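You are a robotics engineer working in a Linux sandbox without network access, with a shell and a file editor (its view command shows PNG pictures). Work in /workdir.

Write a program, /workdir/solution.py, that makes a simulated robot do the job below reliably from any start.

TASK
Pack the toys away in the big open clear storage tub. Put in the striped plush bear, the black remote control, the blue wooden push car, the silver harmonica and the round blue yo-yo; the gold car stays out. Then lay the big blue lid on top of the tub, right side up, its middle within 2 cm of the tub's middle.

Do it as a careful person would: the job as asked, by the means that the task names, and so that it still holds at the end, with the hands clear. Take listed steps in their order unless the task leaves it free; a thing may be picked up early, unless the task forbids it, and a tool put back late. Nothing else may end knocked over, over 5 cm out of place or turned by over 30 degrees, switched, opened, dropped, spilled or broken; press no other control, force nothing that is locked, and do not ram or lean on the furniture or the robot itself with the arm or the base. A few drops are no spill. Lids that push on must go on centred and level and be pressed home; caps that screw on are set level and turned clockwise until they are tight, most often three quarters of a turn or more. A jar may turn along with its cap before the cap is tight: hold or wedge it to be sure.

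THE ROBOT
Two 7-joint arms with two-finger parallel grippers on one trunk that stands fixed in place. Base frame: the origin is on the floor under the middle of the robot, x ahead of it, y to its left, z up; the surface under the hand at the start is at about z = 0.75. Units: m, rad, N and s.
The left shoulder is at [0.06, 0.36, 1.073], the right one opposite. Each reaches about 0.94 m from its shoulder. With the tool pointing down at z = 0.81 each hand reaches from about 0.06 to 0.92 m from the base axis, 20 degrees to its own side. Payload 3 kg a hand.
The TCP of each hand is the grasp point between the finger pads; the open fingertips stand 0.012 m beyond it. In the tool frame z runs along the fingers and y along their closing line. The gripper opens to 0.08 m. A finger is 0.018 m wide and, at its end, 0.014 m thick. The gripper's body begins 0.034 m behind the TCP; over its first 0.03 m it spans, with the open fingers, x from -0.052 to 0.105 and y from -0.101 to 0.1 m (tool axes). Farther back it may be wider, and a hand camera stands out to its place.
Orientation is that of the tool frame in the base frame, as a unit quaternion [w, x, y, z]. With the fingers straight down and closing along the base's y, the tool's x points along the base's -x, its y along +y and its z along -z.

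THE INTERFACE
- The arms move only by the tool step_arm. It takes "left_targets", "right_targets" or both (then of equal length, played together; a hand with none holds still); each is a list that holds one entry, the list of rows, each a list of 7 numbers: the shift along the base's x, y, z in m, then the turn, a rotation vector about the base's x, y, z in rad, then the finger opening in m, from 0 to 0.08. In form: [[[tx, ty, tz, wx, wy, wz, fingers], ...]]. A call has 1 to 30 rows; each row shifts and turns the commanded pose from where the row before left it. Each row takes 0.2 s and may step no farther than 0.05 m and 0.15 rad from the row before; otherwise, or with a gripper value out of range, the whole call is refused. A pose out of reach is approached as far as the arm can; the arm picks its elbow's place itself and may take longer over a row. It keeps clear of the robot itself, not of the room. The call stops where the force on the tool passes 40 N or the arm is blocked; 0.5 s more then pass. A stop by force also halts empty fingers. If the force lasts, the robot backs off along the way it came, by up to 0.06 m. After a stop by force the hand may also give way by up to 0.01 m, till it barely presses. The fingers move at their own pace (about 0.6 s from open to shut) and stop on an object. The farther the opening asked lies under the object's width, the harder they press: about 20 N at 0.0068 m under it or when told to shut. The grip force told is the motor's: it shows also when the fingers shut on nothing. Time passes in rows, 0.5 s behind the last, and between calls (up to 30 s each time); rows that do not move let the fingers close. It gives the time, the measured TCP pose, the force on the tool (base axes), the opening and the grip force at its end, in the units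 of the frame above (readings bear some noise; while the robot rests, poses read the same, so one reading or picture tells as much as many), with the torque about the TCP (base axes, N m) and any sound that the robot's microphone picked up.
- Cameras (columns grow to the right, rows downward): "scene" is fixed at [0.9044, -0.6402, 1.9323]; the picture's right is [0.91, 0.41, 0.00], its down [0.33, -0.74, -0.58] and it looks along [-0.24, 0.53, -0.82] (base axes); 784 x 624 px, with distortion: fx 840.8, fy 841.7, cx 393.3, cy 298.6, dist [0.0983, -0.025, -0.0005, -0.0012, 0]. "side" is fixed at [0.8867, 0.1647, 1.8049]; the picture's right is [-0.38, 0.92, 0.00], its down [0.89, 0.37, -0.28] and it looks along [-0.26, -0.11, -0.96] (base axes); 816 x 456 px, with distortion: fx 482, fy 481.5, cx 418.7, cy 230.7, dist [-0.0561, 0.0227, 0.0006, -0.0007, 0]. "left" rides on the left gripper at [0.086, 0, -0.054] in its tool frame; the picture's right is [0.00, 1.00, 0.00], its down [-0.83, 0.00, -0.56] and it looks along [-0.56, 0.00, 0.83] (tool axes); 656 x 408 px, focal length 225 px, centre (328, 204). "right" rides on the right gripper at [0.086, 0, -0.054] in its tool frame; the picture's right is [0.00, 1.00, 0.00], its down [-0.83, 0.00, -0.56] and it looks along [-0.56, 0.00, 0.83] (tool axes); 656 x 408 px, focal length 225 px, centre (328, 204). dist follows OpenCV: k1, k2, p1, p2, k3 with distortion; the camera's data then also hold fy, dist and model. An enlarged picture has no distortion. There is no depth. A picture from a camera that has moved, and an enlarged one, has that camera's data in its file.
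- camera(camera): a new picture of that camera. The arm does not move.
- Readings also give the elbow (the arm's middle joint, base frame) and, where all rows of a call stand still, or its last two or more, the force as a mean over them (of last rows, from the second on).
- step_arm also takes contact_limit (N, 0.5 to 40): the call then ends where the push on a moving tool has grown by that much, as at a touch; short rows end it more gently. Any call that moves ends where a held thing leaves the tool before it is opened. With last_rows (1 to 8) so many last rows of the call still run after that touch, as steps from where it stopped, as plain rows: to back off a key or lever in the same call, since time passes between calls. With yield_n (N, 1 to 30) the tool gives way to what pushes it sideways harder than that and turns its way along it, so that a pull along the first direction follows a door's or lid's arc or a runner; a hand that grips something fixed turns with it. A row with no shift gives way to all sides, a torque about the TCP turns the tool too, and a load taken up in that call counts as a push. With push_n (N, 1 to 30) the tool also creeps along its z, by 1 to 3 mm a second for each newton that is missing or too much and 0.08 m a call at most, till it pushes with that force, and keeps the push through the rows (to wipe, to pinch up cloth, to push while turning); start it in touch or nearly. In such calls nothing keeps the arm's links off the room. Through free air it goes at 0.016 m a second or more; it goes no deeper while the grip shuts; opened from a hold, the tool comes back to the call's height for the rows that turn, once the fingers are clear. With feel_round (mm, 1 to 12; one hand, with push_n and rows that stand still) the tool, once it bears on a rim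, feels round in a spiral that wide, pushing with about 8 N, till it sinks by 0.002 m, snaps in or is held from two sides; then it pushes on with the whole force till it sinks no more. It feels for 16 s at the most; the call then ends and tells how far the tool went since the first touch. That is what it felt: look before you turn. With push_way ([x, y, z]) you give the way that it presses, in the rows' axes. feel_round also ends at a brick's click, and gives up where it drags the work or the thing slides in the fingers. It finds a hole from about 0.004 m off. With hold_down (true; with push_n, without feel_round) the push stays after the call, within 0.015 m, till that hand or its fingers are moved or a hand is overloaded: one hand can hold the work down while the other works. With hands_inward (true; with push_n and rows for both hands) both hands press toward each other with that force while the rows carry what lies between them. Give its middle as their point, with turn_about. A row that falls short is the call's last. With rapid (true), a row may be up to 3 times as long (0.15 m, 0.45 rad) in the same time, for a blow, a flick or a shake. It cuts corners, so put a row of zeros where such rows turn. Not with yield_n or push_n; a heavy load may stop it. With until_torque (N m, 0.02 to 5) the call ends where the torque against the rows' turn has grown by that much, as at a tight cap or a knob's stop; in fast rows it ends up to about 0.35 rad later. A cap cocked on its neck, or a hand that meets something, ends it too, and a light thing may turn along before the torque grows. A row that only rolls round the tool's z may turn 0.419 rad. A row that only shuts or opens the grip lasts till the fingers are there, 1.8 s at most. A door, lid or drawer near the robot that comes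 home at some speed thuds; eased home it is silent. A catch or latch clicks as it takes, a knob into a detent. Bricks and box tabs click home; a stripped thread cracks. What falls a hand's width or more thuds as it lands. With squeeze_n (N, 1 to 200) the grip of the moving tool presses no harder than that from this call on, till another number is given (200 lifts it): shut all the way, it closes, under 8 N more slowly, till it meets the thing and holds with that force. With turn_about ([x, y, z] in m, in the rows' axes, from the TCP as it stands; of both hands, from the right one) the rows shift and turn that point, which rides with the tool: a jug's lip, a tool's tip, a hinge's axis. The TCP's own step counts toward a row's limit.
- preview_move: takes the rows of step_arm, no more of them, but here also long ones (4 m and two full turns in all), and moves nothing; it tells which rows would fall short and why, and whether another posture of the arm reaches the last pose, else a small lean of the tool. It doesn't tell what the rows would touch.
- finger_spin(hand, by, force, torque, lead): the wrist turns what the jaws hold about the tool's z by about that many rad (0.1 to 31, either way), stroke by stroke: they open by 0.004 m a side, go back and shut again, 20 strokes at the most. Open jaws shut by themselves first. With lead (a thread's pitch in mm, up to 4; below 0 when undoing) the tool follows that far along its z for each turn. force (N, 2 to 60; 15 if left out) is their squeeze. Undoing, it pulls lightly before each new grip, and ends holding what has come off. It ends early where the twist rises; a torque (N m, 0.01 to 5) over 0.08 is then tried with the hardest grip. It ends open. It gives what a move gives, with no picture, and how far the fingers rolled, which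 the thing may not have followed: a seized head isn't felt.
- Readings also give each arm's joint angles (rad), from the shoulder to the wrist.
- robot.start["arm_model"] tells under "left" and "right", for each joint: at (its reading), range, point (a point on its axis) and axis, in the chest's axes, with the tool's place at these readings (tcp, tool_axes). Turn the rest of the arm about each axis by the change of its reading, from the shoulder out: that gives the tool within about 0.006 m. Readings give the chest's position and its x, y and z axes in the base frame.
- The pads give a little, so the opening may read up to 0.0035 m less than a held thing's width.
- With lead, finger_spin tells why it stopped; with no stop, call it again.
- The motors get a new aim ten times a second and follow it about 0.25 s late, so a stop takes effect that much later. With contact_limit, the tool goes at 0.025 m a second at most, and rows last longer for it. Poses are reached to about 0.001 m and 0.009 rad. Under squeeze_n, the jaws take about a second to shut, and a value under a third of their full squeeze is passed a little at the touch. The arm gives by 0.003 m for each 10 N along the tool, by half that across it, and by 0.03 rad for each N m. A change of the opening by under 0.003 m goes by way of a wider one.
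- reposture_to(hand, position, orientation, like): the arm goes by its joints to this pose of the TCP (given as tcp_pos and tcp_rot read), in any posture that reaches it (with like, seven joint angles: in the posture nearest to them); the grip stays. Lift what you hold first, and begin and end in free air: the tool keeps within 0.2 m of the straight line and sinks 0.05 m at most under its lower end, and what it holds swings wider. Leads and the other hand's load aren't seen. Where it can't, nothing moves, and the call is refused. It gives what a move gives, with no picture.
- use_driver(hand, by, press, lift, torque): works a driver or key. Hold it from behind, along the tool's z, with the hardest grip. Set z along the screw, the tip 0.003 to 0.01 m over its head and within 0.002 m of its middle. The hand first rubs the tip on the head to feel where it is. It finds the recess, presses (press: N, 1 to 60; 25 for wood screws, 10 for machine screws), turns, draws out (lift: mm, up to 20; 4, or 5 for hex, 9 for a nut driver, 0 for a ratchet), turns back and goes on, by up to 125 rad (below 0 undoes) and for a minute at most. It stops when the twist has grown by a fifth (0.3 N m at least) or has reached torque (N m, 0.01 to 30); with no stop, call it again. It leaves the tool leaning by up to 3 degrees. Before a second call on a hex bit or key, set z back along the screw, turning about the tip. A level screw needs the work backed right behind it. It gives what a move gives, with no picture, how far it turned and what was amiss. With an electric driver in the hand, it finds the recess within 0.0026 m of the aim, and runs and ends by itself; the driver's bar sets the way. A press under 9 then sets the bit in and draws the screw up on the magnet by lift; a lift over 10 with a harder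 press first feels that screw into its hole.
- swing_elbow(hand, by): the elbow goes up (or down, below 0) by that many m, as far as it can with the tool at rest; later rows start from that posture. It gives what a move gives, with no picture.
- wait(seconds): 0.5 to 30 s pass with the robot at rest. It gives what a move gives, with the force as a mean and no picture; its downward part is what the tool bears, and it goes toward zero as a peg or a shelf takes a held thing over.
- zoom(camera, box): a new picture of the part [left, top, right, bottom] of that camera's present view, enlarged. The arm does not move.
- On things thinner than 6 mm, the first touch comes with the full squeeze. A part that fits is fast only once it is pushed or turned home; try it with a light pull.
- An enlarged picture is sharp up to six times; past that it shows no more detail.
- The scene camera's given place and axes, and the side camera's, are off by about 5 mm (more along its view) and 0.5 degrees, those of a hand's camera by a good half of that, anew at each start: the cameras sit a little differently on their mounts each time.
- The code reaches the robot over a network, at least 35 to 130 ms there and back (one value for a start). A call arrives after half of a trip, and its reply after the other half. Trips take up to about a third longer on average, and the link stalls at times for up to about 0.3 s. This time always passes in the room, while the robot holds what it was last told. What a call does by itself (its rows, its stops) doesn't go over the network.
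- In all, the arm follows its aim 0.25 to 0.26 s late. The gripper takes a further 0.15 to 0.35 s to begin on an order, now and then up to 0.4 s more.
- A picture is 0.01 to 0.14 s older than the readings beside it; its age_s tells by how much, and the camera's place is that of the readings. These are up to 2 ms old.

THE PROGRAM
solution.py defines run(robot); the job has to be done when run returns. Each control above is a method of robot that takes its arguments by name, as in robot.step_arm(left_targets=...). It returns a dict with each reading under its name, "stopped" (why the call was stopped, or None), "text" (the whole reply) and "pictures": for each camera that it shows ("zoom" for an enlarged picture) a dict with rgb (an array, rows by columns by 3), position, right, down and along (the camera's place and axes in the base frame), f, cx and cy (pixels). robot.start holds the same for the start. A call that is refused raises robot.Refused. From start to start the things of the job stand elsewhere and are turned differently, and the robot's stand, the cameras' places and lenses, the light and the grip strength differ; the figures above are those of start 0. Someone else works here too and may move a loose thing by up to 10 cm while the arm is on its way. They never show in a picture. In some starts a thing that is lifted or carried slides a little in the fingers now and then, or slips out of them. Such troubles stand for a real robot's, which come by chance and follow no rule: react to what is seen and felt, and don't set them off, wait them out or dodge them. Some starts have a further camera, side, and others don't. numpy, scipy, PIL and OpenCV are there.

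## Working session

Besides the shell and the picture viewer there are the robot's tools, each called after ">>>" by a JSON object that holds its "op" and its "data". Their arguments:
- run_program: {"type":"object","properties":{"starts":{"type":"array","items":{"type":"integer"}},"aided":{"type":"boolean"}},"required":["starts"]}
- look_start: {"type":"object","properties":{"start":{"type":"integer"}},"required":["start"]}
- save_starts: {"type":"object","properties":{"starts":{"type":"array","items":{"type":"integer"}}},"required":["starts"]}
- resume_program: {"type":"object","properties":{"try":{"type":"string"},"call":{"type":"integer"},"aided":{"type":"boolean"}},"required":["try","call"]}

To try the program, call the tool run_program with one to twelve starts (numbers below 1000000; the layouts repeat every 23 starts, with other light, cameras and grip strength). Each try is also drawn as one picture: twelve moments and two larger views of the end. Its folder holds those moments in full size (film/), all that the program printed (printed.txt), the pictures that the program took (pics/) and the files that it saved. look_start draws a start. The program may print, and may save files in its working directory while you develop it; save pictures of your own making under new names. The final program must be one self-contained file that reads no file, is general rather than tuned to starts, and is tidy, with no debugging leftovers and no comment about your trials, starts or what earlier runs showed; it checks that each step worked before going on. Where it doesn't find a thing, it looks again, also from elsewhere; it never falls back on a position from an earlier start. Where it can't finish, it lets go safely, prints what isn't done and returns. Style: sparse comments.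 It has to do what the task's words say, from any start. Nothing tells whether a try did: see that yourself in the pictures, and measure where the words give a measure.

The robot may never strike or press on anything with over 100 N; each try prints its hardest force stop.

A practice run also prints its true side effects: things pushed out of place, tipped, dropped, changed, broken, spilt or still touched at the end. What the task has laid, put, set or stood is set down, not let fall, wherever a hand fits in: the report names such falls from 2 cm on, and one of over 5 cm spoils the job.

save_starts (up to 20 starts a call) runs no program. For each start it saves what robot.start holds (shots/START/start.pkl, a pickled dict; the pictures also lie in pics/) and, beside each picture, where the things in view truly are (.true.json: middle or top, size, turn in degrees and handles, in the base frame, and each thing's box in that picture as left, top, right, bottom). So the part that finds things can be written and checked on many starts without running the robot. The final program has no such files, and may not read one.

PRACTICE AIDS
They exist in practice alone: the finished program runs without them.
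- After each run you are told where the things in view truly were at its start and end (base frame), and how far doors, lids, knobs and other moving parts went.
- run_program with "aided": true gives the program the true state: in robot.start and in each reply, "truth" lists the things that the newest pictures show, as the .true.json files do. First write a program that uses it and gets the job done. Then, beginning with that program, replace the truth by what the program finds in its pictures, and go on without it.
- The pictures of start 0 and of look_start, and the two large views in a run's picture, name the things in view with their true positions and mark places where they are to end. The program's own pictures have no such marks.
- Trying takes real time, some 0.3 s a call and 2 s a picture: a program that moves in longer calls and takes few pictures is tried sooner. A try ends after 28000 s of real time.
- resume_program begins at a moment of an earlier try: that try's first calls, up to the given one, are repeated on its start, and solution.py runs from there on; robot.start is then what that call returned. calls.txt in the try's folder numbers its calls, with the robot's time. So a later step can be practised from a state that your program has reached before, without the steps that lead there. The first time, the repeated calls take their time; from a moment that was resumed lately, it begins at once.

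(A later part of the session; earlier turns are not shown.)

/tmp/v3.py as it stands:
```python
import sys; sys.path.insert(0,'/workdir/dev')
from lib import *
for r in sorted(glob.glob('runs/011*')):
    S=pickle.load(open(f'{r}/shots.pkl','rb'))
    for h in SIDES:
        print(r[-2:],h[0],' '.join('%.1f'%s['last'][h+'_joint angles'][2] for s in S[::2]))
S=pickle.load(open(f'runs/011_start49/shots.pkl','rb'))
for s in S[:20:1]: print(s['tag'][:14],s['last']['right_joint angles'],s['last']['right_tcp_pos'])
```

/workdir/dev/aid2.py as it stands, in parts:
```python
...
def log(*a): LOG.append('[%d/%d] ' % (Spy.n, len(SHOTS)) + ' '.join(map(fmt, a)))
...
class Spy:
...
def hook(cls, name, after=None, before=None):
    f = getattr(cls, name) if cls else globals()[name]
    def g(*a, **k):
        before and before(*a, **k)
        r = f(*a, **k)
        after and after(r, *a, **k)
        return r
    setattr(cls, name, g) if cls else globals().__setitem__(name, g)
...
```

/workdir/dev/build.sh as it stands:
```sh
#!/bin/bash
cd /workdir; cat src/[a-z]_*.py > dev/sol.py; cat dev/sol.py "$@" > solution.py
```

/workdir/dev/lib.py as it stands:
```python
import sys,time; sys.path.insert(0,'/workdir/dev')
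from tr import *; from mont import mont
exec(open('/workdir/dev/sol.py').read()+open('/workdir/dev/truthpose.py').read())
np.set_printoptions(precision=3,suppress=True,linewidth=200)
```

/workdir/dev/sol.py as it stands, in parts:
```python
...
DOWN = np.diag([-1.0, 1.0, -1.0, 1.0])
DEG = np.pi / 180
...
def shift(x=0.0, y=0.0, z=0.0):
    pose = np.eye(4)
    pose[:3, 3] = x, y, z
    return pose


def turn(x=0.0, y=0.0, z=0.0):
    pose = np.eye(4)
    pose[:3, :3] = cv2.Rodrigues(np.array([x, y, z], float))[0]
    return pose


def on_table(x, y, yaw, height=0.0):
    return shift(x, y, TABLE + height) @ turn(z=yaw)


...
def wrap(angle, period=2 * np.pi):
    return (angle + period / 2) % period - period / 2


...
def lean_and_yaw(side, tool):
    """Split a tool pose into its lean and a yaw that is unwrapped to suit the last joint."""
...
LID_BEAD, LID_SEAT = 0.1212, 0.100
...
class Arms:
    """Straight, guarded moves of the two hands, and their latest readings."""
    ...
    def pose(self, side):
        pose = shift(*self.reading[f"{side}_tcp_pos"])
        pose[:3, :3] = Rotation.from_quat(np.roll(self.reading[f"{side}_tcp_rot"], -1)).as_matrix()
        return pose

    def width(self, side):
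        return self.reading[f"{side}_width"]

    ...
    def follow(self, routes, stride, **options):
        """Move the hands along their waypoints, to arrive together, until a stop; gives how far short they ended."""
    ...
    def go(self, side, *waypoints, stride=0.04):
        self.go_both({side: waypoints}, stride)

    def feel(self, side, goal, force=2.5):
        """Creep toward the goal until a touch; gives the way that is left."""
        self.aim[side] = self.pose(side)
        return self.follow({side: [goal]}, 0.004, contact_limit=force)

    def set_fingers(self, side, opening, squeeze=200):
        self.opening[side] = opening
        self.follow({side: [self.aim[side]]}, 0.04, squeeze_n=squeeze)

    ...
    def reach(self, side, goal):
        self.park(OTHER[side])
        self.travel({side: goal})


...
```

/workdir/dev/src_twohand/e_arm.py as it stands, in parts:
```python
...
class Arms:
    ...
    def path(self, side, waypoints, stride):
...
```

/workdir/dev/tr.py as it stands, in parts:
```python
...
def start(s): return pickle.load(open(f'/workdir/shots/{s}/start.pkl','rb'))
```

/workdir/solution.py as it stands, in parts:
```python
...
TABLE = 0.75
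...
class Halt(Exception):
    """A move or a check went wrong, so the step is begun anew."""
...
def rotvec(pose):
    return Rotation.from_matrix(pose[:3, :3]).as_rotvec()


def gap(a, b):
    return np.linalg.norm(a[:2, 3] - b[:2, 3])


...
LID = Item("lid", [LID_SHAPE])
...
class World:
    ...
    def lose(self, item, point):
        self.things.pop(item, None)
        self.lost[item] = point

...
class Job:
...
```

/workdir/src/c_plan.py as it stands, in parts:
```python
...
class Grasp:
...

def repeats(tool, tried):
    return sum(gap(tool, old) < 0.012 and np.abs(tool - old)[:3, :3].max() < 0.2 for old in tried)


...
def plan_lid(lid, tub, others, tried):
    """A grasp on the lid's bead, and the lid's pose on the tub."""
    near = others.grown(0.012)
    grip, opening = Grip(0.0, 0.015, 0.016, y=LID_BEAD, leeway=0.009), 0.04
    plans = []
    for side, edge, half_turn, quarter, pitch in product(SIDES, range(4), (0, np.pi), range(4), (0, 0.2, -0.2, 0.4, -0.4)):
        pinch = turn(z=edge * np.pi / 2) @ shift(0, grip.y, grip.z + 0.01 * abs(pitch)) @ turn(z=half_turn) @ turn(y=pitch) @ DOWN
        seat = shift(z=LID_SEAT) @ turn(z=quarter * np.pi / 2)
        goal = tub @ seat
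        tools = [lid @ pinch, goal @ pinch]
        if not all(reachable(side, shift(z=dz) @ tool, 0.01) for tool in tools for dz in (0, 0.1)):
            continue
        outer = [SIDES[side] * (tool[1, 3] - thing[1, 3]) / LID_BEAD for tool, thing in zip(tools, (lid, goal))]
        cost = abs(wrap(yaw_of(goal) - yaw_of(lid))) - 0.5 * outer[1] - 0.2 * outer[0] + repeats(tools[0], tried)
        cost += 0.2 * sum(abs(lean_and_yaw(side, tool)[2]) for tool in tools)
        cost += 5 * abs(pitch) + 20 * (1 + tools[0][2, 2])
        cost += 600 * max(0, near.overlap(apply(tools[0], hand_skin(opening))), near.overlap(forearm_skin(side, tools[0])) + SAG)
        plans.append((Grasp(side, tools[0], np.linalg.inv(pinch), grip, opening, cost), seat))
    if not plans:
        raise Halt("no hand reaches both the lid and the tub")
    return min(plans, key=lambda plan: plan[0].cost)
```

View /tmp/s341b.png

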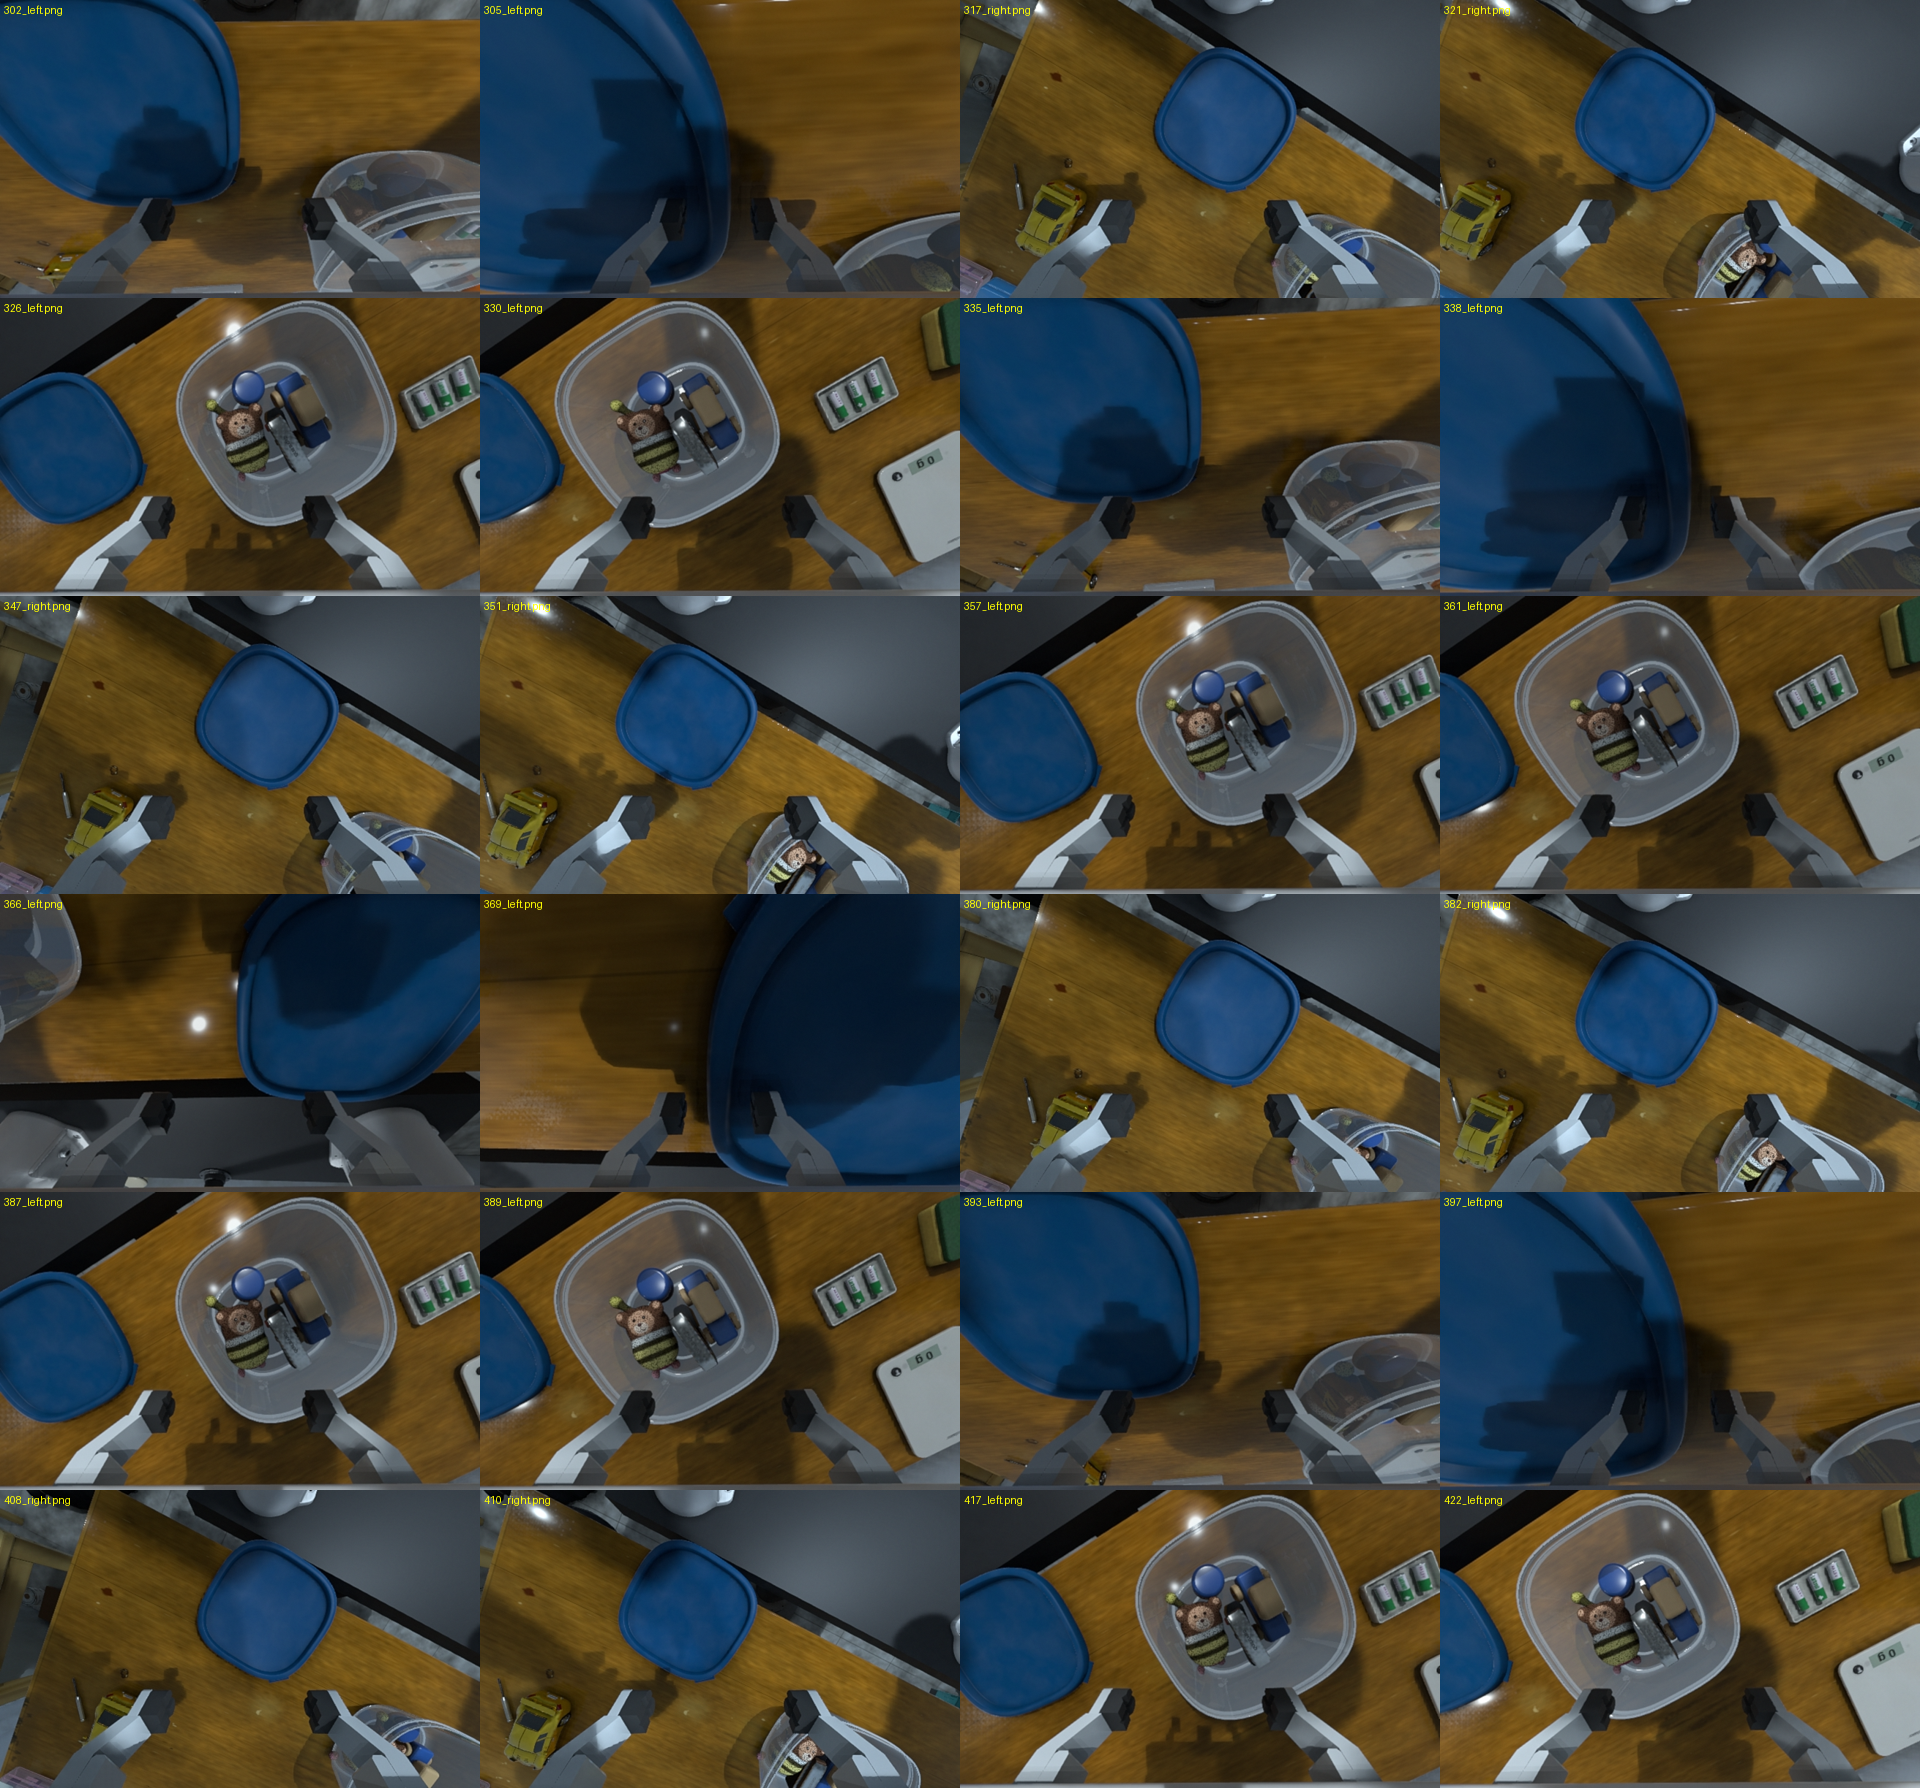

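```bash
cd /workdir; cat dev/truthpose.py; cat > dev/e18.py <<'E'


np.set_printoptions(precision=4, suppress=True, linewidth=200)
def run(robot):
    arms = Arms(robot)
    T = {}
    def lid_now(side):
        for cam in (side, 'scene'):
            o = robot.camera(camera=cam)
            for t in o.get('truth') or ():
                if t['name'] == 'blue tub lid':
                    return t
    t = [t for t in robot.start['truth'] if t['name'] == 'blue tub lid'][0]
    for side, edge, z in TESTS:
        lid = on_table(*t['centre'][:2], wrap(t['yaw'] * DEG, np.pi / 2))
        tools = [lid @ turn(z=edge * np.pi / 2) @ shift(0, LID_BEAD, z) @ turn(z=h) @ DOWN for h in (0, np.pi)]
        tool = min(tools, key=lambda p: abs(lean_and_yaw(side, p)[2]))
        try:
            arms.reach(side, shift(z=0.1) @ tool)
            arms.opening[side] = 0.04
            arms.go(side, shift(z=0.02) @ tool)
            left = arms.feel(side, tool, 3.5)
            arms.set_fingers(side, 0.0)
            r = arms.reading
            print(side, 'edge', edge, 'z', z, 'left %.4f' % left, 'tcpz', r[side + '_tcp_pos'][2], 'w', r[side + '_width'], 'F', r[side + '_gripper_force'])
            for dz in (0.01, 0.02, 0.03, 0.045, 0.06, 0.075):
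                arms.go(side, shift(z=dz) @ tool, stride=0.01)
                r = robot.wait(seconds=0.5)
                print('   ', dz, r[side + '_width'], r[side + '_gripper_force'], r[side + '_moment'], end=';')
            t = lid_now(side); print('\n    HELD', t['centre'], t.get('tilt'))
            arms.go(side, shift(z=0.001) @ tool, stride=0.01)
        except Halt as h:
            print('\n    HALT', h)
        arms.set_fingers(side, 0.04)
        arms.follow({side: [shift(z=0.12) @ tool]}, 0.03)
        t = lid_now(side)
TESTS = [('left', 0, 0.015), ('left', 3, 0.015), ('left', 0, 0.013), ('right', 0, 0.015), ('right', 3, 0.015), ('right', 2, 0.015)]
E
dev/build.sh dev/e18.py
```

```text
NAMES = {BEAR: 'striped plush bear', REMOTE: 'black remote control', CAR: 'blue wooden push car', HARMONICA: 'harmonica', YOYO: 'yo-yo'}
def true_pose(t):
    c = np.array(t['centre'])
    if 'corners' in t:
        C = np.array(t['corners']); ant = C[np.argmax(np.linalg.norm(C - c, axis=1))] - c
        yaw = np.arctan2(ant[1], ant[0]) - np.arctan2(np.sqrt(max(0, 0.039**2 - (ant[2] + 0.001)**2)), 0.076) + np.pi
        return on_table(c[0], c[1], yaw, c[2] - 0.78)
    h = {'blue wooden push car': 0.0353}.get(t['name'], t['size'][2] / 2)
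    return on_table(c[0], c[1], t['yaw'] * DEG, c[2] - h - TABLE)
```

>>> {"op": "run_program", "data": {"starts": [341], "aided": true}}

```text
start 341: the program ran to its end; ended at 208 s after 136 calls; force stops 0; side effects: none; picture: runs/050_start341/film.png
truly, at the start (base frame, m): striped plush bear middle [0.609, -0.276, 0.78]; clear storage tub middle [0.454, 0.13, 0.804], turned -90.0 degrees; blue wooden push car middle [0.626, 0.071, 0.785], turned -108.0 degrees; black remote control middle [0.743, -0.233, 0.765], turned -60.0 degrees; yo-yo middle [0.855, -0.012, 0.768], turned 80.0 degrees; harmonica middle [0.622, -0.091, 0.76], turned 54.0 degrees; blue tub lid middle [0.334, -0.19, 0.757], turned -90.0 degrees; rear push car wheels middle [0.638, 0.107, 0.766], turned to 0.0 degrees (shut 0.0, open 360.0); front push car wheels middle [0.614, 0.035, 0.766], turned to 0.0 degrees (shut 0.0, open 360.0); battery middle [0.56, 0.385, 0.761], turned 3.0 degrees; kitchen scale tare button middle [0.729, 0.42, 0.769], slid to -0.0 (shut 0.0, open 0.002); battery middle [0.56, 0.42, 0.761], turned 0.0 degrees; white battery tray middle [0.56, 0.42, 0.757], turned -90.0 degrees; battery middle [0.56, 0.455, 0.761], turned -3.0 degrees
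truly, at the end (base frame, m): striped plush bear middle [0.609, -0.276, 0.78]; clear storage tub middle [0.454, 0.13, 0.804], turned -90.0 degrees; blue wooden push car middle [0.626, 0.071, 0.785], turned -108.0 degrees; black remote control middle [0.743, -0.233, 0.765], turned -60.0 degrees; yo-yo middle [0.855, -0.012, 0.768], turned 80.0 degrees; harmonica middle [0.622, -0.091, 0.76], turned 54.0 degrees; blue tub lid middle [0.336, -0.185, 0.757], turned -91.0 degrees; sponge middle [0.55, 0.595, 0.766]; plastic cup middle [0.675, 0.62, 0.8], turned -90.0 degrees; rear axle middle [0.628, -0.432, 0.765], turned to -0.0 degrees (shut 0.0, open 360.0); battery middle [0.56, 0.455, 0.761], turned -3.0 degrees; surface spray bottle trigger middle [0.844, 0.62, 0.93], turned to -0.0 degrees (shut 0.0, open 20.0); battery middle [0.56, 0.42, 0.761], turned 0.0 degrees; white battery tray middle [0.56, 0.42, 0.757], turned -90.0 degrees; left car door middle [0.685, -0.398, 0.779], turned to 0.0 degrees (shut 0.0, open 60.0); gold toy car middle [0.68, -0.431, 0.781], turned -89.0 degrees
truly, parts that move: rear push car wheels turns from 0 (shut) to 360 (open) degrees: 0 at the start, 0 to 0 on the way, 0 at the end; front push car wheels turns from 0 (shut) to 360 (open) degrees: 0 at the start, 0 to 0 on the way, 0 at the end; kitchen scale tare button slides from 0 (shut) to 2 (open) mm: -0 at the start, -0 to -0 on the way, -0 at the end; right car door turns from 0 (shut) to 60 (open) degrees: 0 at the start, 0 to 0 on the way, 0 at the end; rear axle turns from 0 (shut) to 360 (open) degrees: -0 at the start, -0 to -0 on the way, -0 at the end; left car door turns from 0 (shut) to 60 (open) degrees: 0 at the start, 0 to 0 on the way, 0 at the end; left front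 wheel turns from 0 (shut) to 360 (open) degrees: 0 at the start, 0 to 0 on the way, 0 at the end; orange forward key slides from 0 (shut) to 2 (open) mm: -0 at the start, -0 to -0 on the way, -0 at the end
left edge 0 z 0.015 left 0.0016 tcpz 0.7664 w 0.0161 F 24.2
    0.01 0.0157 23.7 [0.03, -0.01, 0.03];    0.02 0.0158 23.9 [0.04, -0.01, 0.0];    0.03 0.0157 24.0 [0.11, 0.0, 0.05];    0.045 0.0156 24.4 [0.1, -0.03, 0.03];    0.06 0.0156 23.8 [0.09, 0.0, -0.03];    0.075 0.0156 24.2 [0.08, -0.03, -0.04];
    HELD [0.333, -0.187, 0.814] 8
left edge 3 z 0.015 left 0.0018 tcpz 0.7666 w 0.016 F 24.0
    0.01 0.0158 23.9 [-0.01, -0.02, -0.04];    0.02 0.0155 23.9 [0.01, -0.08, 0.02];    0.03 0.0154 24.0 [0.01, -0.08, 0.0];    0.045 0.0153 23.8 [0.0, -0.14, 0.02];    0.06 0.0153 24.2 [-0.03, -0.16, -0.03];    0.075 0.0153 24.1 [0.0, -0.12, -0.01];
    HELD [0.336, -0.187, 0.81] 9
left edge 0 z 0.013 left 0.0034 tcpz 0.7664 w 0.0161 F 23.6
    0.01 0.0156 23.3 [0.04, 0.03, 0.0];    0.02 0.016 23.5 [0.04, -0.01, 0.01];    0.03 0.0156 23.8 [0.02, 0.03, 0.01];    0.045 0.0154 24.3 [0.11, 0.0, 0.0];    0.06 0.0154 24.0 [0.12, -0.02, 0.01];    0.075 0.0154 24.1 [0.06, 0.0, -0.03];
    HELD [0.335, -0.185, 0.811] 8
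right edge 0 z 0.015 left 0.0014 tcpz 0.7664 w 0.016 F 24.5
    0.01 0.0159 24.1 [0.04, -0.01, 0.0];    0.02 0.0154 23.8 [0.01, 0.0, 0.0];    0.03 0.0153 24.2 [0.07, -0.02, 0.05];    0.045 0.0155 24.0 [0.1, 0.06, 0.01];    0.06 0.0155 24.3 [0.08, 0.0, -0.04];    0.075 0.0155 23.8 [0.1, 0.01, -0.03];
    HELD [0.334, -0.183, 0.814] 8
right edge 3 z 0.015 left 0.0018 tcpz 0.7663 w 0.0158 F 24.1
    0.01 0.0157 23.9 [0.01, 0.0, 0.01];    0.02 0.0156 24.5 [-0.03, 0.0, 0.0];    0.03 0.0156 24.5 [0.04, -0.07, -0.02];    0.045 0.0155 23.6 [-0.03, -0.1, 0.0];    0.06 0.0155 24.0 [0.0, -0.08, -0.01];    0.075 0.0155 23.6 [-0.01, -0.11, -0.01];
    HELD [0.337, -0.184, 0.811] 9
right edge 2 z 0.015 left 0.0013 tcpz 0.7663 w 0.0159 F 23.9
    0.01 0.0159 23.8 [0.03, 0.02, 0.0];    0.02 0.0156 23.8 [-0.04, 0.02, 0.01];    0.03 0.0155 24.2 [-0.01, -0.01, 0.01];    0.045 0.0154 23.5 [-0.13, -0.06, 0.03];    0.06 0.0154 24.0 [-0.07, -0.01, -0.01];    0.075 0.0154 24.4 [-0.13, -0.03, 0.02];
    HELD [0.336, -0.186, 0.812] 8
```

```bash
cd /workdir; cat > dev/e19.py <<'E'


np.set_printoptions(precision=4, suppress=True, linewidth=200)
def run(robot):
    arms = Arms(robot)
    def lid_now(side):
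        for cam in (side, 'scene'):
            o = robot.camera(camera=cam)
            for t in o.get('truth') or ():
                if t['name'] == 'blue tub lid':
                    return t
    t = [t for t in robot.start['truth'] if t['name'] == 'blue tub lid'][0]
    for side, edge, stride, off in TESTS:
        lid = on_table(*t['centre'][:2], wrap(t['yaw'] * DEG, np.pi / 2))
        tools = [lid @ turn(z=edge * np.pi / 2) @ shift(off[0], LID_BEAD + off[1], 0.015) @ turn(z=h + off[2] * DEG) @ DOWN for h in (0, np.pi)]
        tool = min(tools, key=lambda p: abs(lean_and_yaw(side, p)[2]))
        try:
            arms.reach(side, shift(z=0.1) @ tool)
            arms.opening[side] = 0.04
            arms.go(side, shift(z=0.06) @ tool)
            left = arms.feel(side, tool, 3.5)
            arms.set_fingers(side, 0.0)
            r = arms.reading
            print(side, 'edge', edge, 'stride', stride, off, 'tcpz', r[side + '_tcp_pos'][2], 'w', r[side + '_width'], 'F', r[side + '_gripper_force'], end=' ')
            arms.go(side, shift(z=0.12) @ tool, stride=stride)
            t = lid_now(side); print('HELD', arms.width(side), t['centre'], t.get('tilt'))
            arms.go(side, shift(z=0.001) @ tool, stride=0.01)
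        except Halt as h:
            print('HALT', str(h)[:70], arms.pose(side)[2, 3])
        arms.set_fingers(side, 0.04)
        arms.follow({side: [shift(z=0.12) @ tool]}, 0.03)
        t = lid_now(side)
Z = (0, 0, 0)
TESTS = [('left', 0, 0.02, Z)] * 3 + [('left', 0, 0.008, Z)] * 2 + [('right', 3, 0.02, Z)] * 2 + [('right', 0, 0.02, Z)] * 2 + [('left', 0, 0.03, Z), ('right', 3, 0.03, Z)]
E
dev/build.sh dev/e19.py
```

```text
(no output)
```

>>> {"op": "run_program", "data": {"starts": [341], "aided": true}}

```text
start 341: the program ran to its end; ended at 277 s after 122 calls; force stops 0; side effects: none; picture: runs/051_start341/film.png
truly, at the start (base frame, m): striped plush bear middle [0.609, -0.276, 0.78]; clear storage tub middle [0.454, 0.13, 0.804], turned -90.0 degrees; blue wooden push car middle [0.626, 0.071, 0.785], turned -108.0 degrees; black remote control middle [0.743, -0.233, 0.765], turned -60.0 degrees; yo-yo middle [0.855, -0.012, 0.768], turned 80.0 degrees; harmonica middle [0.622, -0.091, 0.76], turned 54.0 degrees; blue tub lid middle [0.334, -0.19, 0.757], turned -90.0 degrees; rear push car wheels middle [0.638, 0.107, 0.766], turned to 0.0 degrees (shut 0.0, open 360.0); front push car wheels middle [0.614, 0.035, 0.766], turned to 0.0 degrees (shut 0.0, open 360.0); battery middle [0.56, 0.385, 0.761], turned 3.0 degrees; kitchen scale tare button middle [0.729, 0.42, 0.769], slid to -0.0 (shut 0.0, open 0.002); battery middle [0.56, 0.42, 0.761], turned 0.0 degrees; white battery tray middle [0.56, 0.42, 0.757], turned -90.0 degrees; battery middle [0.56, 0.455, 0.761], turned -3.0 degrees
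truly, at the end (base frame, m): striped plush bear middle [0.609, -0.276, 0.78]; clear storage tub middle [0.458, 0.133, 0.804], turned -90.0 degrees; blue wooden push car middle [0.626, 0.071, 0.785], turned -108.0 degrees; black remote control middle [0.743, -0.233, 0.765], turned -60.0 degrees; yo-yo middle [0.855, -0.012, 0.768], turned 80.0 degrees; harmonica middle [0.622, -0.091, 0.76], turned 54.0 degrees; blue tub lid middle [0.34, -0.175, 0.757], turned -91.0 degrees; orange forward key middle [0.712, -0.213, 0.767], slid to -0.0 (shut 0.0, open 0.002); front push car wheels middle [0.614, 0.035, 0.766], turned to 0.0 degrees (shut 0.0, open 360.0); black reverse key middle [0.73, -0.238, 0.766], slid to -0.0 (shut 0.0, open 0.002); sponge middle [0.55, 0.595, 0.766]; plastic cup middle [0.675, 0.62, 0.8], turned -90.0 degrees; rear axle middle [0.628, -0.432, 0.765], turned to -0.0 degrees (shut 0.0, open 360.0); left car door middle [0.685, -0.398, 0.779], turned to 0.0 degrees (shut 0.0, open 60.0); gold toy car middle [0.68, -0.431, 0.781], turned -89.0 degrees; battery middle [0.56, 0.455, 0.761], turned -3.0 degrees
truly, parts that move: rear push car wheels turns from 0 (shut) to 360 (open) degrees: 0 at the start, 0 to 0 on the way, 0 at the end; front push car wheels turns from 0 (shut) to 360 (open) degrees: 0 at the start, 0 to 0 on the way, 0 at the end; kitchen scale tare button slides from 0 (shut) to 2 (open) mm: -0 at the start, -0 to -0 on the way, -0 at the end; right car door turns from 0 (shut) to 60 (open) degrees: 0 at the start, 0 to 0 on the way, 0 at the end; rear axle turns from 0 (shut) to 360 (open) degrees: -0 at the start, -0 to -0 on the way, -0 at the end; left car door turns from 0 (shut) to 60 (open) degrees: 0 at the start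, 0 to 0 on the way, 0 at the end; left front wheel turns from 0 (shut) to 360 (open) degrees: 0 at the start, 0 to 0 on the way, 0 at the end; orange forward key slides from 0 (shut) to 2 (open) mm: -0 at the start, -0 to -0 on the way, -0 at the end
left edge 0 stride 0.02 (0, 0, 0) tcpz 0.7665 w 0.0162 F 24.0 HELD 0.0155 [0.334, -0.187, 0.857] 8
left edge 0 stride 0.02 (0, 0, 0) tcpz 0.7666 w 0.016 F 24.1 HELD 0.0153 [0.335, -0.185, 0.854] 10
left edge 0 stride 0.02 (0, 0, 0) tcpz 0.7663 w 0.0162 F 24.1 HELD 0.0154 [0.335, -0.184, 0.859] 8
left edge 0 stride 0.008 (0, 0, 0) tcpz 0.7667 w 0.0162 F 24.5 HELD 0.0156 [0.336, -0.183, 0.855] 9
left edge 0 stride 0.008 (0, 0, 0) tcpz 0.7664 w 0.0161 F 23.8 HELD 0.0155 [0.336, -0.182, 0.858] 8
right edge 3 stride 0.02 (0, 0, 0) tcpz 0.7664 w 0.0158 F 23.9 HELD 0.0154 [0.338, -0.184, 0.858] 8
right edge 3 stride 0.02 (0, 0, 0) tcpz 0.7663 w 0.016 F 23.7 HELD 0.0156 [0.341, -0.182, 0.857] 8
right edge 0 stride 0.02 (0, 0, 0) tcpz 0.7665 w 0.0163 F 23.7 HELD 0.0158 [0.339, -0.178, 0.858] 8
right edge 0 stride 0.02 (0, 0, 0) tcpz 0.7661 w 0.0161 F 24.0 HELD 0.0156 [0.338, -0.177, 0.859] 8
left edge 0 stride 0.03 (0, 0, 0) tcpz 0.7668 w 0.0157 F 24.1 HELD 0.0152 [0.338, -0.175, 0.854] 10
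right edge 3 stride 0.03 (0, 0, 0) tcpz 0.7665 w 0.0159 F 24.5 HELD 0.0154 [0.341, -0.177, 0.853] 10
```

```bash
cd /workdir; cp dev/v3.py solution.py; cat runs/046_start341/pics/246_left.json; echo; python3 - <<'E'
import json,numpy as np,sys
sys.path.insert(0,'.')
import solution as S
np.set_printoptions(precision=4,suppress=True)
for n in '218_right 246_left 278_left 305_left 338_left 369_left 397_left 430_left 455_left 465_right'.split():
    try: j=json.load(open(f'runs/046_start341/pics/{n}.json'))
    except Exception as e: print(n,e); continue
    r,d,a,p=[np.array(j[k]) for k in ('right','down','along','position')]
    t=S.LENS_TILT
    y=r; z=a*np.cos(t)-d*np.sin(t); x=np.cross(y,z)
    R=np.c_[x,y,z]
    print(n,p-R@S.LENS,'z axis',z,'tilt',np.degrees(np.arccos(-z[2]/np.linalg.norm(z))).round(1))
E
sed -n 1066,1110p solution.py; sed -n 984,1066p solution.py
```

```text
{"position": [0.2244, -0.0708, 0.8271], "right": [0.0103, 0.9993, 0.0372], "down": [0.8269, -0.0295, 0.5615], "along": [0.5622, 0.025, -0.8266], "f": 225.3, "cx": 328.0, "cy": 204.0, "age_s": 0.086}
218_right [ 0.4551 -0.1881  0.7659] z axis [-0.002   0.0013 -1.    ] tilt 0.1
246_left [ 0.3104 -0.0697  0.7731] z axis [ 0.0002  0.0373 -0.9993] tilt 2.1
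278_left [ 0.3095 -0.08    0.7734] z axis [ 0.0184  0.0435 -0.9989] tilt 2.7
305_left [ 0.3132 -0.0909  0.773 ] z axis [ 0.016   0.0436 -0.999 ] tilt 2.7
338_left [ 0.3105 -0.105   0.7735] z axis [ 0.0253  0.0437 -0.9987] tilt 2.9
369_left [ 0.3116 -0.1132  0.7734] z axis [ 0.0284  0.045  -0.9985] tilt 3.1
397_left [ 0.3091 -0.1197  0.7732] z axis [ 0.0266  0.0458 -0.9987] tilt 3.0
430_left [ 0.3058 -0.1264  0.7744] z axis [ 0.0293  0.0443 -0.9985] tilt 3.0
455_left [0.5306 0.1603 0.9736] z axis [-0.3859  0.2187 -0.8963] tilt 26.3
465_right [ 0.4201 -0.2645  0.7708] z axis [ 0.0271  0.0408 -0.9989] tilt 2.8
        loose = matcher.fit(loose, LOOSE)
    if loose.score > best.score + 0.06 and loose.middle[2] > TABLE + rests[0] + loose.shape.middle[2] + 0.005:
        best = loose
    return replace(best, score=matcher.scored(best).score * min(1, matcher.whole + 0.25))


def lid_outline(view, clear):
    """The directions in a picture in which the lid's edge is in plain view, and how far out it lies in each."""
    blob = cv2.morphologyEx((view.paints["azure"] * clear > 0.5).astype(np.uint8), cv2.MORPH_OPEN, disc(2))
    contours = cv2.findContours(blob, cv2.RETR_EXTERNAL, cv2.CHAIN_APPROX_SIMPLE)[0]
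    edge = max(contours, key=cv2.contourArea, default=np.zeros((1, 1, 2), int))[:, 0]
    ways = squircle(1, 0, 120, 2)[:, :2]
    tips = edge[(edge @ ways.T).argmax(0)]
    plain = cv2.erode(clear, disc(4), borderValue=0)[tips[:, 1], tips[:, 0]] > 0.5
    return ways[plain], (tips * ways).sum(1)[plain]


def fit_lid(views, lid, hiders):
    """The lid's pose at any tilt, from its outline in several views."""
    views = [patch.view for patch in Matcher(views, lid).patches]
    outlines = [lid_outline(view, Surround(hiders).mask(view)) for view in views]

    def pose_at(state):
        return shift(*lid.pose[:3, 3] + 0.1 * state[:3]) @ turn(*state[3:5]) @ turn(z=state[5])

    def errors(state):
        points = apply(pose_at(state), LID_SHAPE.skin)
        return np.hstack([state[:5]] + [(view.project(points) @ ways.T).max(0) - reach
                                        for view, (ways, reach) in zip(views, outlines)])

    starts = [(0, 0, 0, *tilt, yaw) for tilt in product((-0.3, 0.3), repeat=2) for yaw in (0, np.pi / 4)]
    fits = [least_squares(errors, start, loss="soft_l1", max_nfev=40) for start in starts]
    lid = Sighting(LID_SHAPE, pose_at(least_squares(errors, min(fits, key=lambda fit: fit.cost).x, loss="cauchy").x))
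    return Matcher(views, lid).scored(lid)


def fit_held_lid(view, tool, held):
    """The lid hangs from the fingers, so it can only pivot about them and slip a little."""
    lid = Sighting(LID_SHAPE, tool @ held)
    for _ in range(2):
        matcher = Matcher([view], lid)
        lid = matcher.fit(lid, (0.01, 0.001, 0.003, 0.1, 0.03, 0.02), tool @ shift(z=0.008))
    return matcher.scored(lid)


class Matcher:
    """Fits shapes to the views round one place."""

    def __init__(self, views, thing, surround=Surround()):
        patches = sorted((Patch(view, thing, surround) for view in views), key=lambda patch: -patch.area * patch.whole)
        self.patches = [patch for patch in patches[:3] if patch.area > 60]
        self.area = sum(patch.area for patch in self.patches) + 100
        self.whole = max((patch.whole for patch in self.patches if patch.area > self.area / 6), default=0)

    def fit(self, thing, slack, frame=None, steps=STEPS):
        """Slack is how freely it shifts along and turns about the frame's axes; turns count 0.05 m to the radian."""
        frame = shift(*thing.middle) @ turn(z=yaw_of(thing.pose)) if frame is None else frame
        local, slack = np.linalg.inv(frame) @ thing.pose, np.array(slack)
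        lever = 0.15 if thing.shape is LID_SHAPE else 0.05
        orders = [patch.order(thing) for patch in self.patches]

        def pose_at(state):
            return frame @ shift(*state[:3]) @ turn(*state[3:] / lever) @ local

        def score(state):
            pose = pose_at(state)
            support = sum(patch.support(parts, pose) for patch, parts in zip(self.patches, orders))
            return support / self.area - 0.02 * np.sum(np.square(state / (slack + 1e-9)))

        state, best = climb(score, slack > 0, steps)
        return Sighting(thing.shape, pose_at(state), best)

    def fit_any(self, item, thing):
        """The best fit over all ways in which the thing may lie level there."""
        level = shift(*thing.middle[:2], thing.bottom) @ turn(z=yaw_of(thing.pose))
        fits = []
        for shape in item.shapes:
            for angle in range(0, shape.period or 1, 60 if thing.shape.round else 180):
                fit = self.fit(Sighting(shape, level @ turn(z=angle * DEG)), FLAT, steps=STEPS[:3])
                fits.append((fit.score + 0.03 * np.isclose(shape.height, item.shapes[0].height), fit))
        return self.fit(max(fits, key=lambda fit: fit[0])[1], FLAT, steps=STEPS[2:])

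    def scored(self, thing):
        """The score is near 1 where the thing's colours fill its outline and end there."""
        inside, area, outside, band = sum((patch.tally(thing) for patch in self.patches), np.array([0, 30, 0, 30]))
        return replace(thing, score=inside / area - outside / band)


def guess_thing(views, shape, surround, allowed, rest):
    """Places where the colours, seen from above, match the shape's outline."""
    height = rest + 0.6 * shape.height
    colours = {part.colour for part in shape.parts} - {*KEYS, *GLOSSY.values()}
    layers, seen = dict.fromkeys(colours, 0), 0.05
    for view in views:
        pixels = from_above(view, height)
        weight = sample(surround.mask(view, view.pose[:3, 3]), pixels) * steepness(view)
        seen = seen + weight
        for colour in colours:
            layers[colour] = layers[colour] + sample(view.paints[colour], pixels) * weight
    reach = np.linalg.norm(shape.hull[:, :2], axis=1).max() + 0.02
    yaws = np.arange(0, shape.period or 1, 15) * DEG
    votes = []
    for yaw in yaws:
        whole = stamp([shape.hull], yaw, reach, True)
        ring = cv2.dilate(whole, disc(4)) - cv2.dilate(whole, disc(2))
        kernels = {colour: stamp([part.hull for part in shape.parts if part.colour == colour], yaw, reach, True)
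                   for colour in colours}
        votes.append(sum(spread(layers[colour] / seen, kernel / kernel.sum() - ring / ring.sum()) * np.sqrt(kernel.sum())
                         for colour, kernel in kernels.items()))
    return [Sighting(shape, shift(z=rest) @ pose) for pose in peaks(np.array(votes) * allowed, yaws, 4, 0.03)]


def find_thing(views, item, surround, allowed, rests):
    """The best match for a thing that lies about level at one of these heights."""
    found = []
    for shape, rest in product(item.shapes, rests):
        for guess in guess_thing(views, shape, surround, allowed, rest):
            matcher = Matcher(views, guess, surround)
            fit = matcher.scored(matcher.fit(guess, FLAT, steps=STEPS[:3]))
            found.append((fit.score * min(1, matcher.whole + 0.15) + 0.1 * (shape is item.shapes[0]), fit))
    if not found:
        return None
    best = max(found, key=lambda fit: fit[0])[1]
    matcher = Matcher(views, best, surround)
    best = matcher.fit_any(item, best)
    loose = best
    for _ in range(3):
        loose = matcher.fit(loose, LOOSE)
```

```bash
cd /workdir; cp -r src dev/src_v3; sed -n 136,148p solution.py; python3 - <<'E'
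import re
p='src/c_plan.py'; s=open(p).read()
s=s.replace('''def repeats(tool, tried):
    return sum(gap(tool, old) < 0.012 and np.abs''','''def repeats(tool, tried, within=0.012):
    return sum(gap(tool, old) < within and np.abs''')
s=s.replace('''- 0.2 * outer[0] + repeats(tools[0], tried)
''','''- 0.2 * outer[0] + repeats(tools[0], tried, 0.06)
''')
s=s.replace('''        plans.append((Grasp(side, tools[0], np.linalg.inv(pinch), grip, opening, cost), seat))
''','''        # The height of a leaning lid is known only roughly, so the fingers feel on down for it.
        raised = tools[0][2, 3] - pinch[2, 3] - TABLE
        extra = raised if raised < 0.02 else 0.005
        deep = replace(grip, leeway=grip.leeway + max(extra, 0))
        plans.append((Grasp(side, shift(z=-extra) @ tools[0], np.linalg.inv(pinch), deep, opening, cost), seat))
''')
open(p,'w').write(s)
E
diff -r src dev/src_v3
cat > dev/e20.py <<'E'


_undone = Job.undone
Job.undone = lambda j: [i for i in _undone(j) if i is LID]
_carry = Job.carry
DROPPED = []
def carry(j, item, *waypoints, stride, escort=None):
    if escort and not DROPPED:
        f = FRACS[int(abs(j.arms.robot.start['right_tcp_pos'][0]) * 1e4 + abs(j.arms.robot.start['left_tcp_pos'][1]) * 1e4) % len(FRACS)]
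        DROPPED.append(f); log('TESTDROP', f)
        side = j.grasp.side
        if f == 0:
            j.arms.go(side, shift(z=0.08) @ j.grasp.tool, stride=0.02)
        else:
            a, b = waypoints[1], waypoints[2]
            mid = shift(*(f * (b[:3, 3] - a[:3, 3]))) @ a
            mid[:3, :3] = turn(*f * rotvec(b @ np.linalg.inv(a)))[:3, :3] @ a[:3, :3]
            j.arms.go(side, waypoints[0], a, mid, stride=0.02)
        j.world.lose(item, (j.arms.pose(side) @ j.grasp.held)[:3, 3])
        j.arms.set_fingers(side, 0.04)
        raise Halt('test drop')
    return _carry(j, item, *waypoints, stride=stride, escort=escort)
Job.carry = carry
hook(Job, 'take', lambda r, j, i, g: log('  tcp z', j.arms.pose(g.side)[2, 3], 'goal', g.tool[2, 3]))
E
echo "FRACS=[0]" > /tmp/fr.py; dev/build.sh dev/truthpose.py dev/aid2.py dev/e20.py /tmp/fr.py
```

```text
@dataclass(frozen=True)
class Grip:
    """Where the TCP goes on a thing, the width there and the closing line's turn. A risky grip only draws it nearer."""
    x: float
    z: float
    width: float
    angle: float = 0.0
    y: float = 0.0
    risk: float = 0.0
    leeway: float = 0.007


diff -r src/c_plan.py dev/src_v3/c_plan.py
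104,105c104,105
< def repeats(tool, tried, within=0.012):
<     return sum(gap(tool, old) < within and np.abs(tool - old)[:3, :3].max() < 0.2 for old in tried)
---
> def repeats(tool, tried):
>     return sum(gap(tool, old) < 0.012 and np.abs(tool - old)[:3, :3].max() < 0.2 for old in tried)
325c325
<         cost = abs(wrap(yaw_of(goal) - yaw_of(lid))) - 0.5 * outer[1] - 0.2 * outer[0] + repeats(tools[0], tried, 0.06)
---
>         cost = abs(wrap(yaw_of(goal) - yaw_of(lid))) - 0.5 * outer[1] - 0.2 * outer[0] + repeats(tools[0], tried)
329,333c329
<         # The height of a leaning lid is known only roughly, so the fingers feel on down for it.
<         raised = tools[0][2, 3] - pinch[2, 3] - TABLE
<         extra = raised if raised < 0.02 else 0.005
<         deep = replace(grip, leeway=grip.leeway + max(extra, 0))
<         plans.append((Grasp(side, shift(z=-extra) @ tools[0], np.linalg.inv(pinch), deep, opening, cost), seat))
---
>         plans.append((Grasp(side, tools[0], np.linalg.inv(pinch), grip, opening, cost), seat))
```

>>> {"op": "run_program", "data": {"starts": [341], "aided": true}}

```text
start 341: the program ran to its end; ended at 175 s after 87 calls; force stops 0; side effects: none; picture: runs/052_start341/film.png
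truly, at the start (base frame, m): striped plush bear middle [0.609, -0.276, 0.78]; clear storage tub middle [0.454, 0.13, 0.804], turned -90.0 degrees; blue wooden push car middle [0.626, 0.071, 0.785], turned -108.0 degrees; black remote control middle [0.743, -0.233, 0.765], turned -60.0 degrees; yo-yo middle [0.855, -0.012, 0.768], turned 80.0 degrees; harmonica middle [0.622, -0.091, 0.76], turned 54.0 degrees; blue tub lid middle [0.334, -0.19, 0.757], turned -90.0 degrees; rear push car wheels middle [0.638, 0.107, 0.766], turned to 0.0 degrees (shut 0.0, open 360.0); front push car wheels middle [0.614, 0.035, 0.766], turned to 0.0 degrees (shut 0.0, open 360.0); battery middle [0.56, 0.385, 0.761], turned 3.0 degrees; kitchen scale tare button middle [0.729, 0.42, 0.769], slid to -0.0 (shut 0.0, open 0.002); battery middle [0.56, 0.42, 0.761], turned 0.0 degrees; white battery tray middle [0.56, 0.42, 0.757], turned -90.0 degrees; battery middle [0.56, 0.455, 0.761], turned -3.0 degrees
truly, at the end (base frame, m): striped plush bear middle [0.609, -0.276, 0.78]; clear storage tub middle [0.454, 0.131, 0.804], turned -90.0 degrees; blue wooden push car middle [0.626, 0.071, 0.785], turned -108.0 degrees; black remote control middle [0.743, -0.233, 0.765], turned -60.0 degrees; yo-yo middle [0.855, -0.012, 0.768], turned 80.0 degrees; harmonica middle [0.622, -0.091, 0.76], turned 54.0 degrees; blue tub lid middle [0.454, 0.131, 0.857], turned -88.0 degrees; sponge middle [0.55, 0.595, 0.766]; plastic cup middle [0.675, 0.62, 0.8], turned -90.0 degrees; battery middle [0.56, 0.455, 0.761], turned -3.0 degrees; surface spray bottle trigger middle [0.844, 0.62, 0.93], turned to -0.0 degrees (shut 0.0, open 20.0); small steel screwdriver middle [0.655, -0.535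, 0.754], turned -149.0 degrees; right car door middle [0.686, -0.465, 0.779], turned to 0.0 degrees (shut 0.0, open 60.0); battery middle [0.56, 0.42, 0.761], turned 0.0 degrees; rear axle middle [0.628, -0.432, 0.765], turned to -0.0 degrees (shut 0.0, open 360.0); white battery tray middle [0.56, 0.42, 0.757], turned -90.0 degrees
truly, parts that move: rear push car wheels turns from 0 (shut) to 360 (open) degrees: 0 at the start, 0 to 0 on the way, 0 at the end; front push car wheels turns from 0 (shut) to 360 (open) degrees: 0 at the start, 0 to 0 on the way, 0 at the end; kitchen scale tare button slides from 0 (shut) to 2 (open) mm: -0 at the start, -0 to -0 on the way, -0 at the end; orange forward key slides from 0 (shut) to 2 (open) mm: -0 at the start, -0 to -0 on the way, -0 at the end; rear axle turns from 0 (shut) to 360 (open) degrees: -0 at the start, -0 to -0 on the way, -0 at the end; left car door turns from 0 (shut) to 60 (open) degrees: 0 at the start, 0 to 0 on the way, 0 at the end; black reverse key slides from 0 (shut) to 2 (open) mm: -0 at the start, -0 to -0 on the way, -0 at the end; left front wheel turns from 0 (shut) to 360 (open) degrees: 0 at the start, 0 to 0 on the way, 0 at the end
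```

```bash
cd /workdir; grep -v reposture runs/052_start341/log.txt | cut -c1-150
```

```text
[22/12] survey tub e[-1  0] y-0 lid e[0 0 0] y0 t0/0 s0.89 bear e[0 0 0] y3 t0/None s0.76 car e[-1  0  0] y-0 t0/0 s0.84 yo-y e[1 0 0] y-0 t0/0 s0.85 
[29/14] inspect tub e[-1  0] y-0
[30/14] TAKE lid right cost 0.081 grip (0.000 0.000 0.000) lean [ 0. -0.]
[34/15]   recheck lid e[ 0 -1  0] y2 t0/0 s0.79 drift 0.006
[37/16]   recheck lid e[ 0 -1  0] y1 t0/0 s0.94 drift 0.001
[38/16]   width 0.016
[38/16]   tcp z 0.766 goal 0.765
[38/16] TESTDROP 0
[39/16]    STOP stopped in row 9 (right hand): the held thing left the tool; the commanded pose is now the measured one
[39/16] HALT stopped in row 9 (right hand): the held thing left the tool; the commanded pose is now the measured 
[49/18] find lid e[0 0 0] y2 t0/0 s0.95
[54/20] inspect tub e[-1  0] y-0
[56/20] TAKE lid left cost 0.150 grip (0.000 0.000 0.000) lean [ 0. -0.]
[58/21]   recheck lid e[0 3 0] y0 t0/0 s0.90 drift 0.006
[61/22]   recheck lid e[-2 25  0] y4 t0/0 s0.92 drift 0.031
[67/23]   recheck lid e[0 3 0] y-0 t0/0 s0.91 drift 0.002
[70/23]   width 0.016
[70/23]   tcp z 0.766 goal 0.765
[73/24]   held lid e[ 0 -4  3] y-1 t1/1 s0.93
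[73/24]   track True tub e[-1  0] y-0
[75/25]   held lid e[ 0 -5  3] y0 t0/1 s0.93
[75/25]   track True tub e[-1  0] y-0
[77/26]   held lid e[ 0 -5  3] y0 t0/1 s0.93
[77/26]   track True tub e[-1  0] y-0
[78/26]   feel left 0.012
[79/26]    t 158 blue tub lid moved [ 0.002 -0.002 -0.008] tilt 0
[86/29] inspect tub e[-1  0] y1 lid e[-1  0 -1] y-1 t0/0 s0.93
[87/29] cpu 13.879
```

```bash
cd /workdir; echo "FRACS=[0,0.2,0.4,0.55,0.7,0.85,0.3]" > /tmp/fr.py; dev/build.sh dev/truthpose.py dev/aid2.py dev/e20.py /tmp/fr.py
```

```text
(no output)
```

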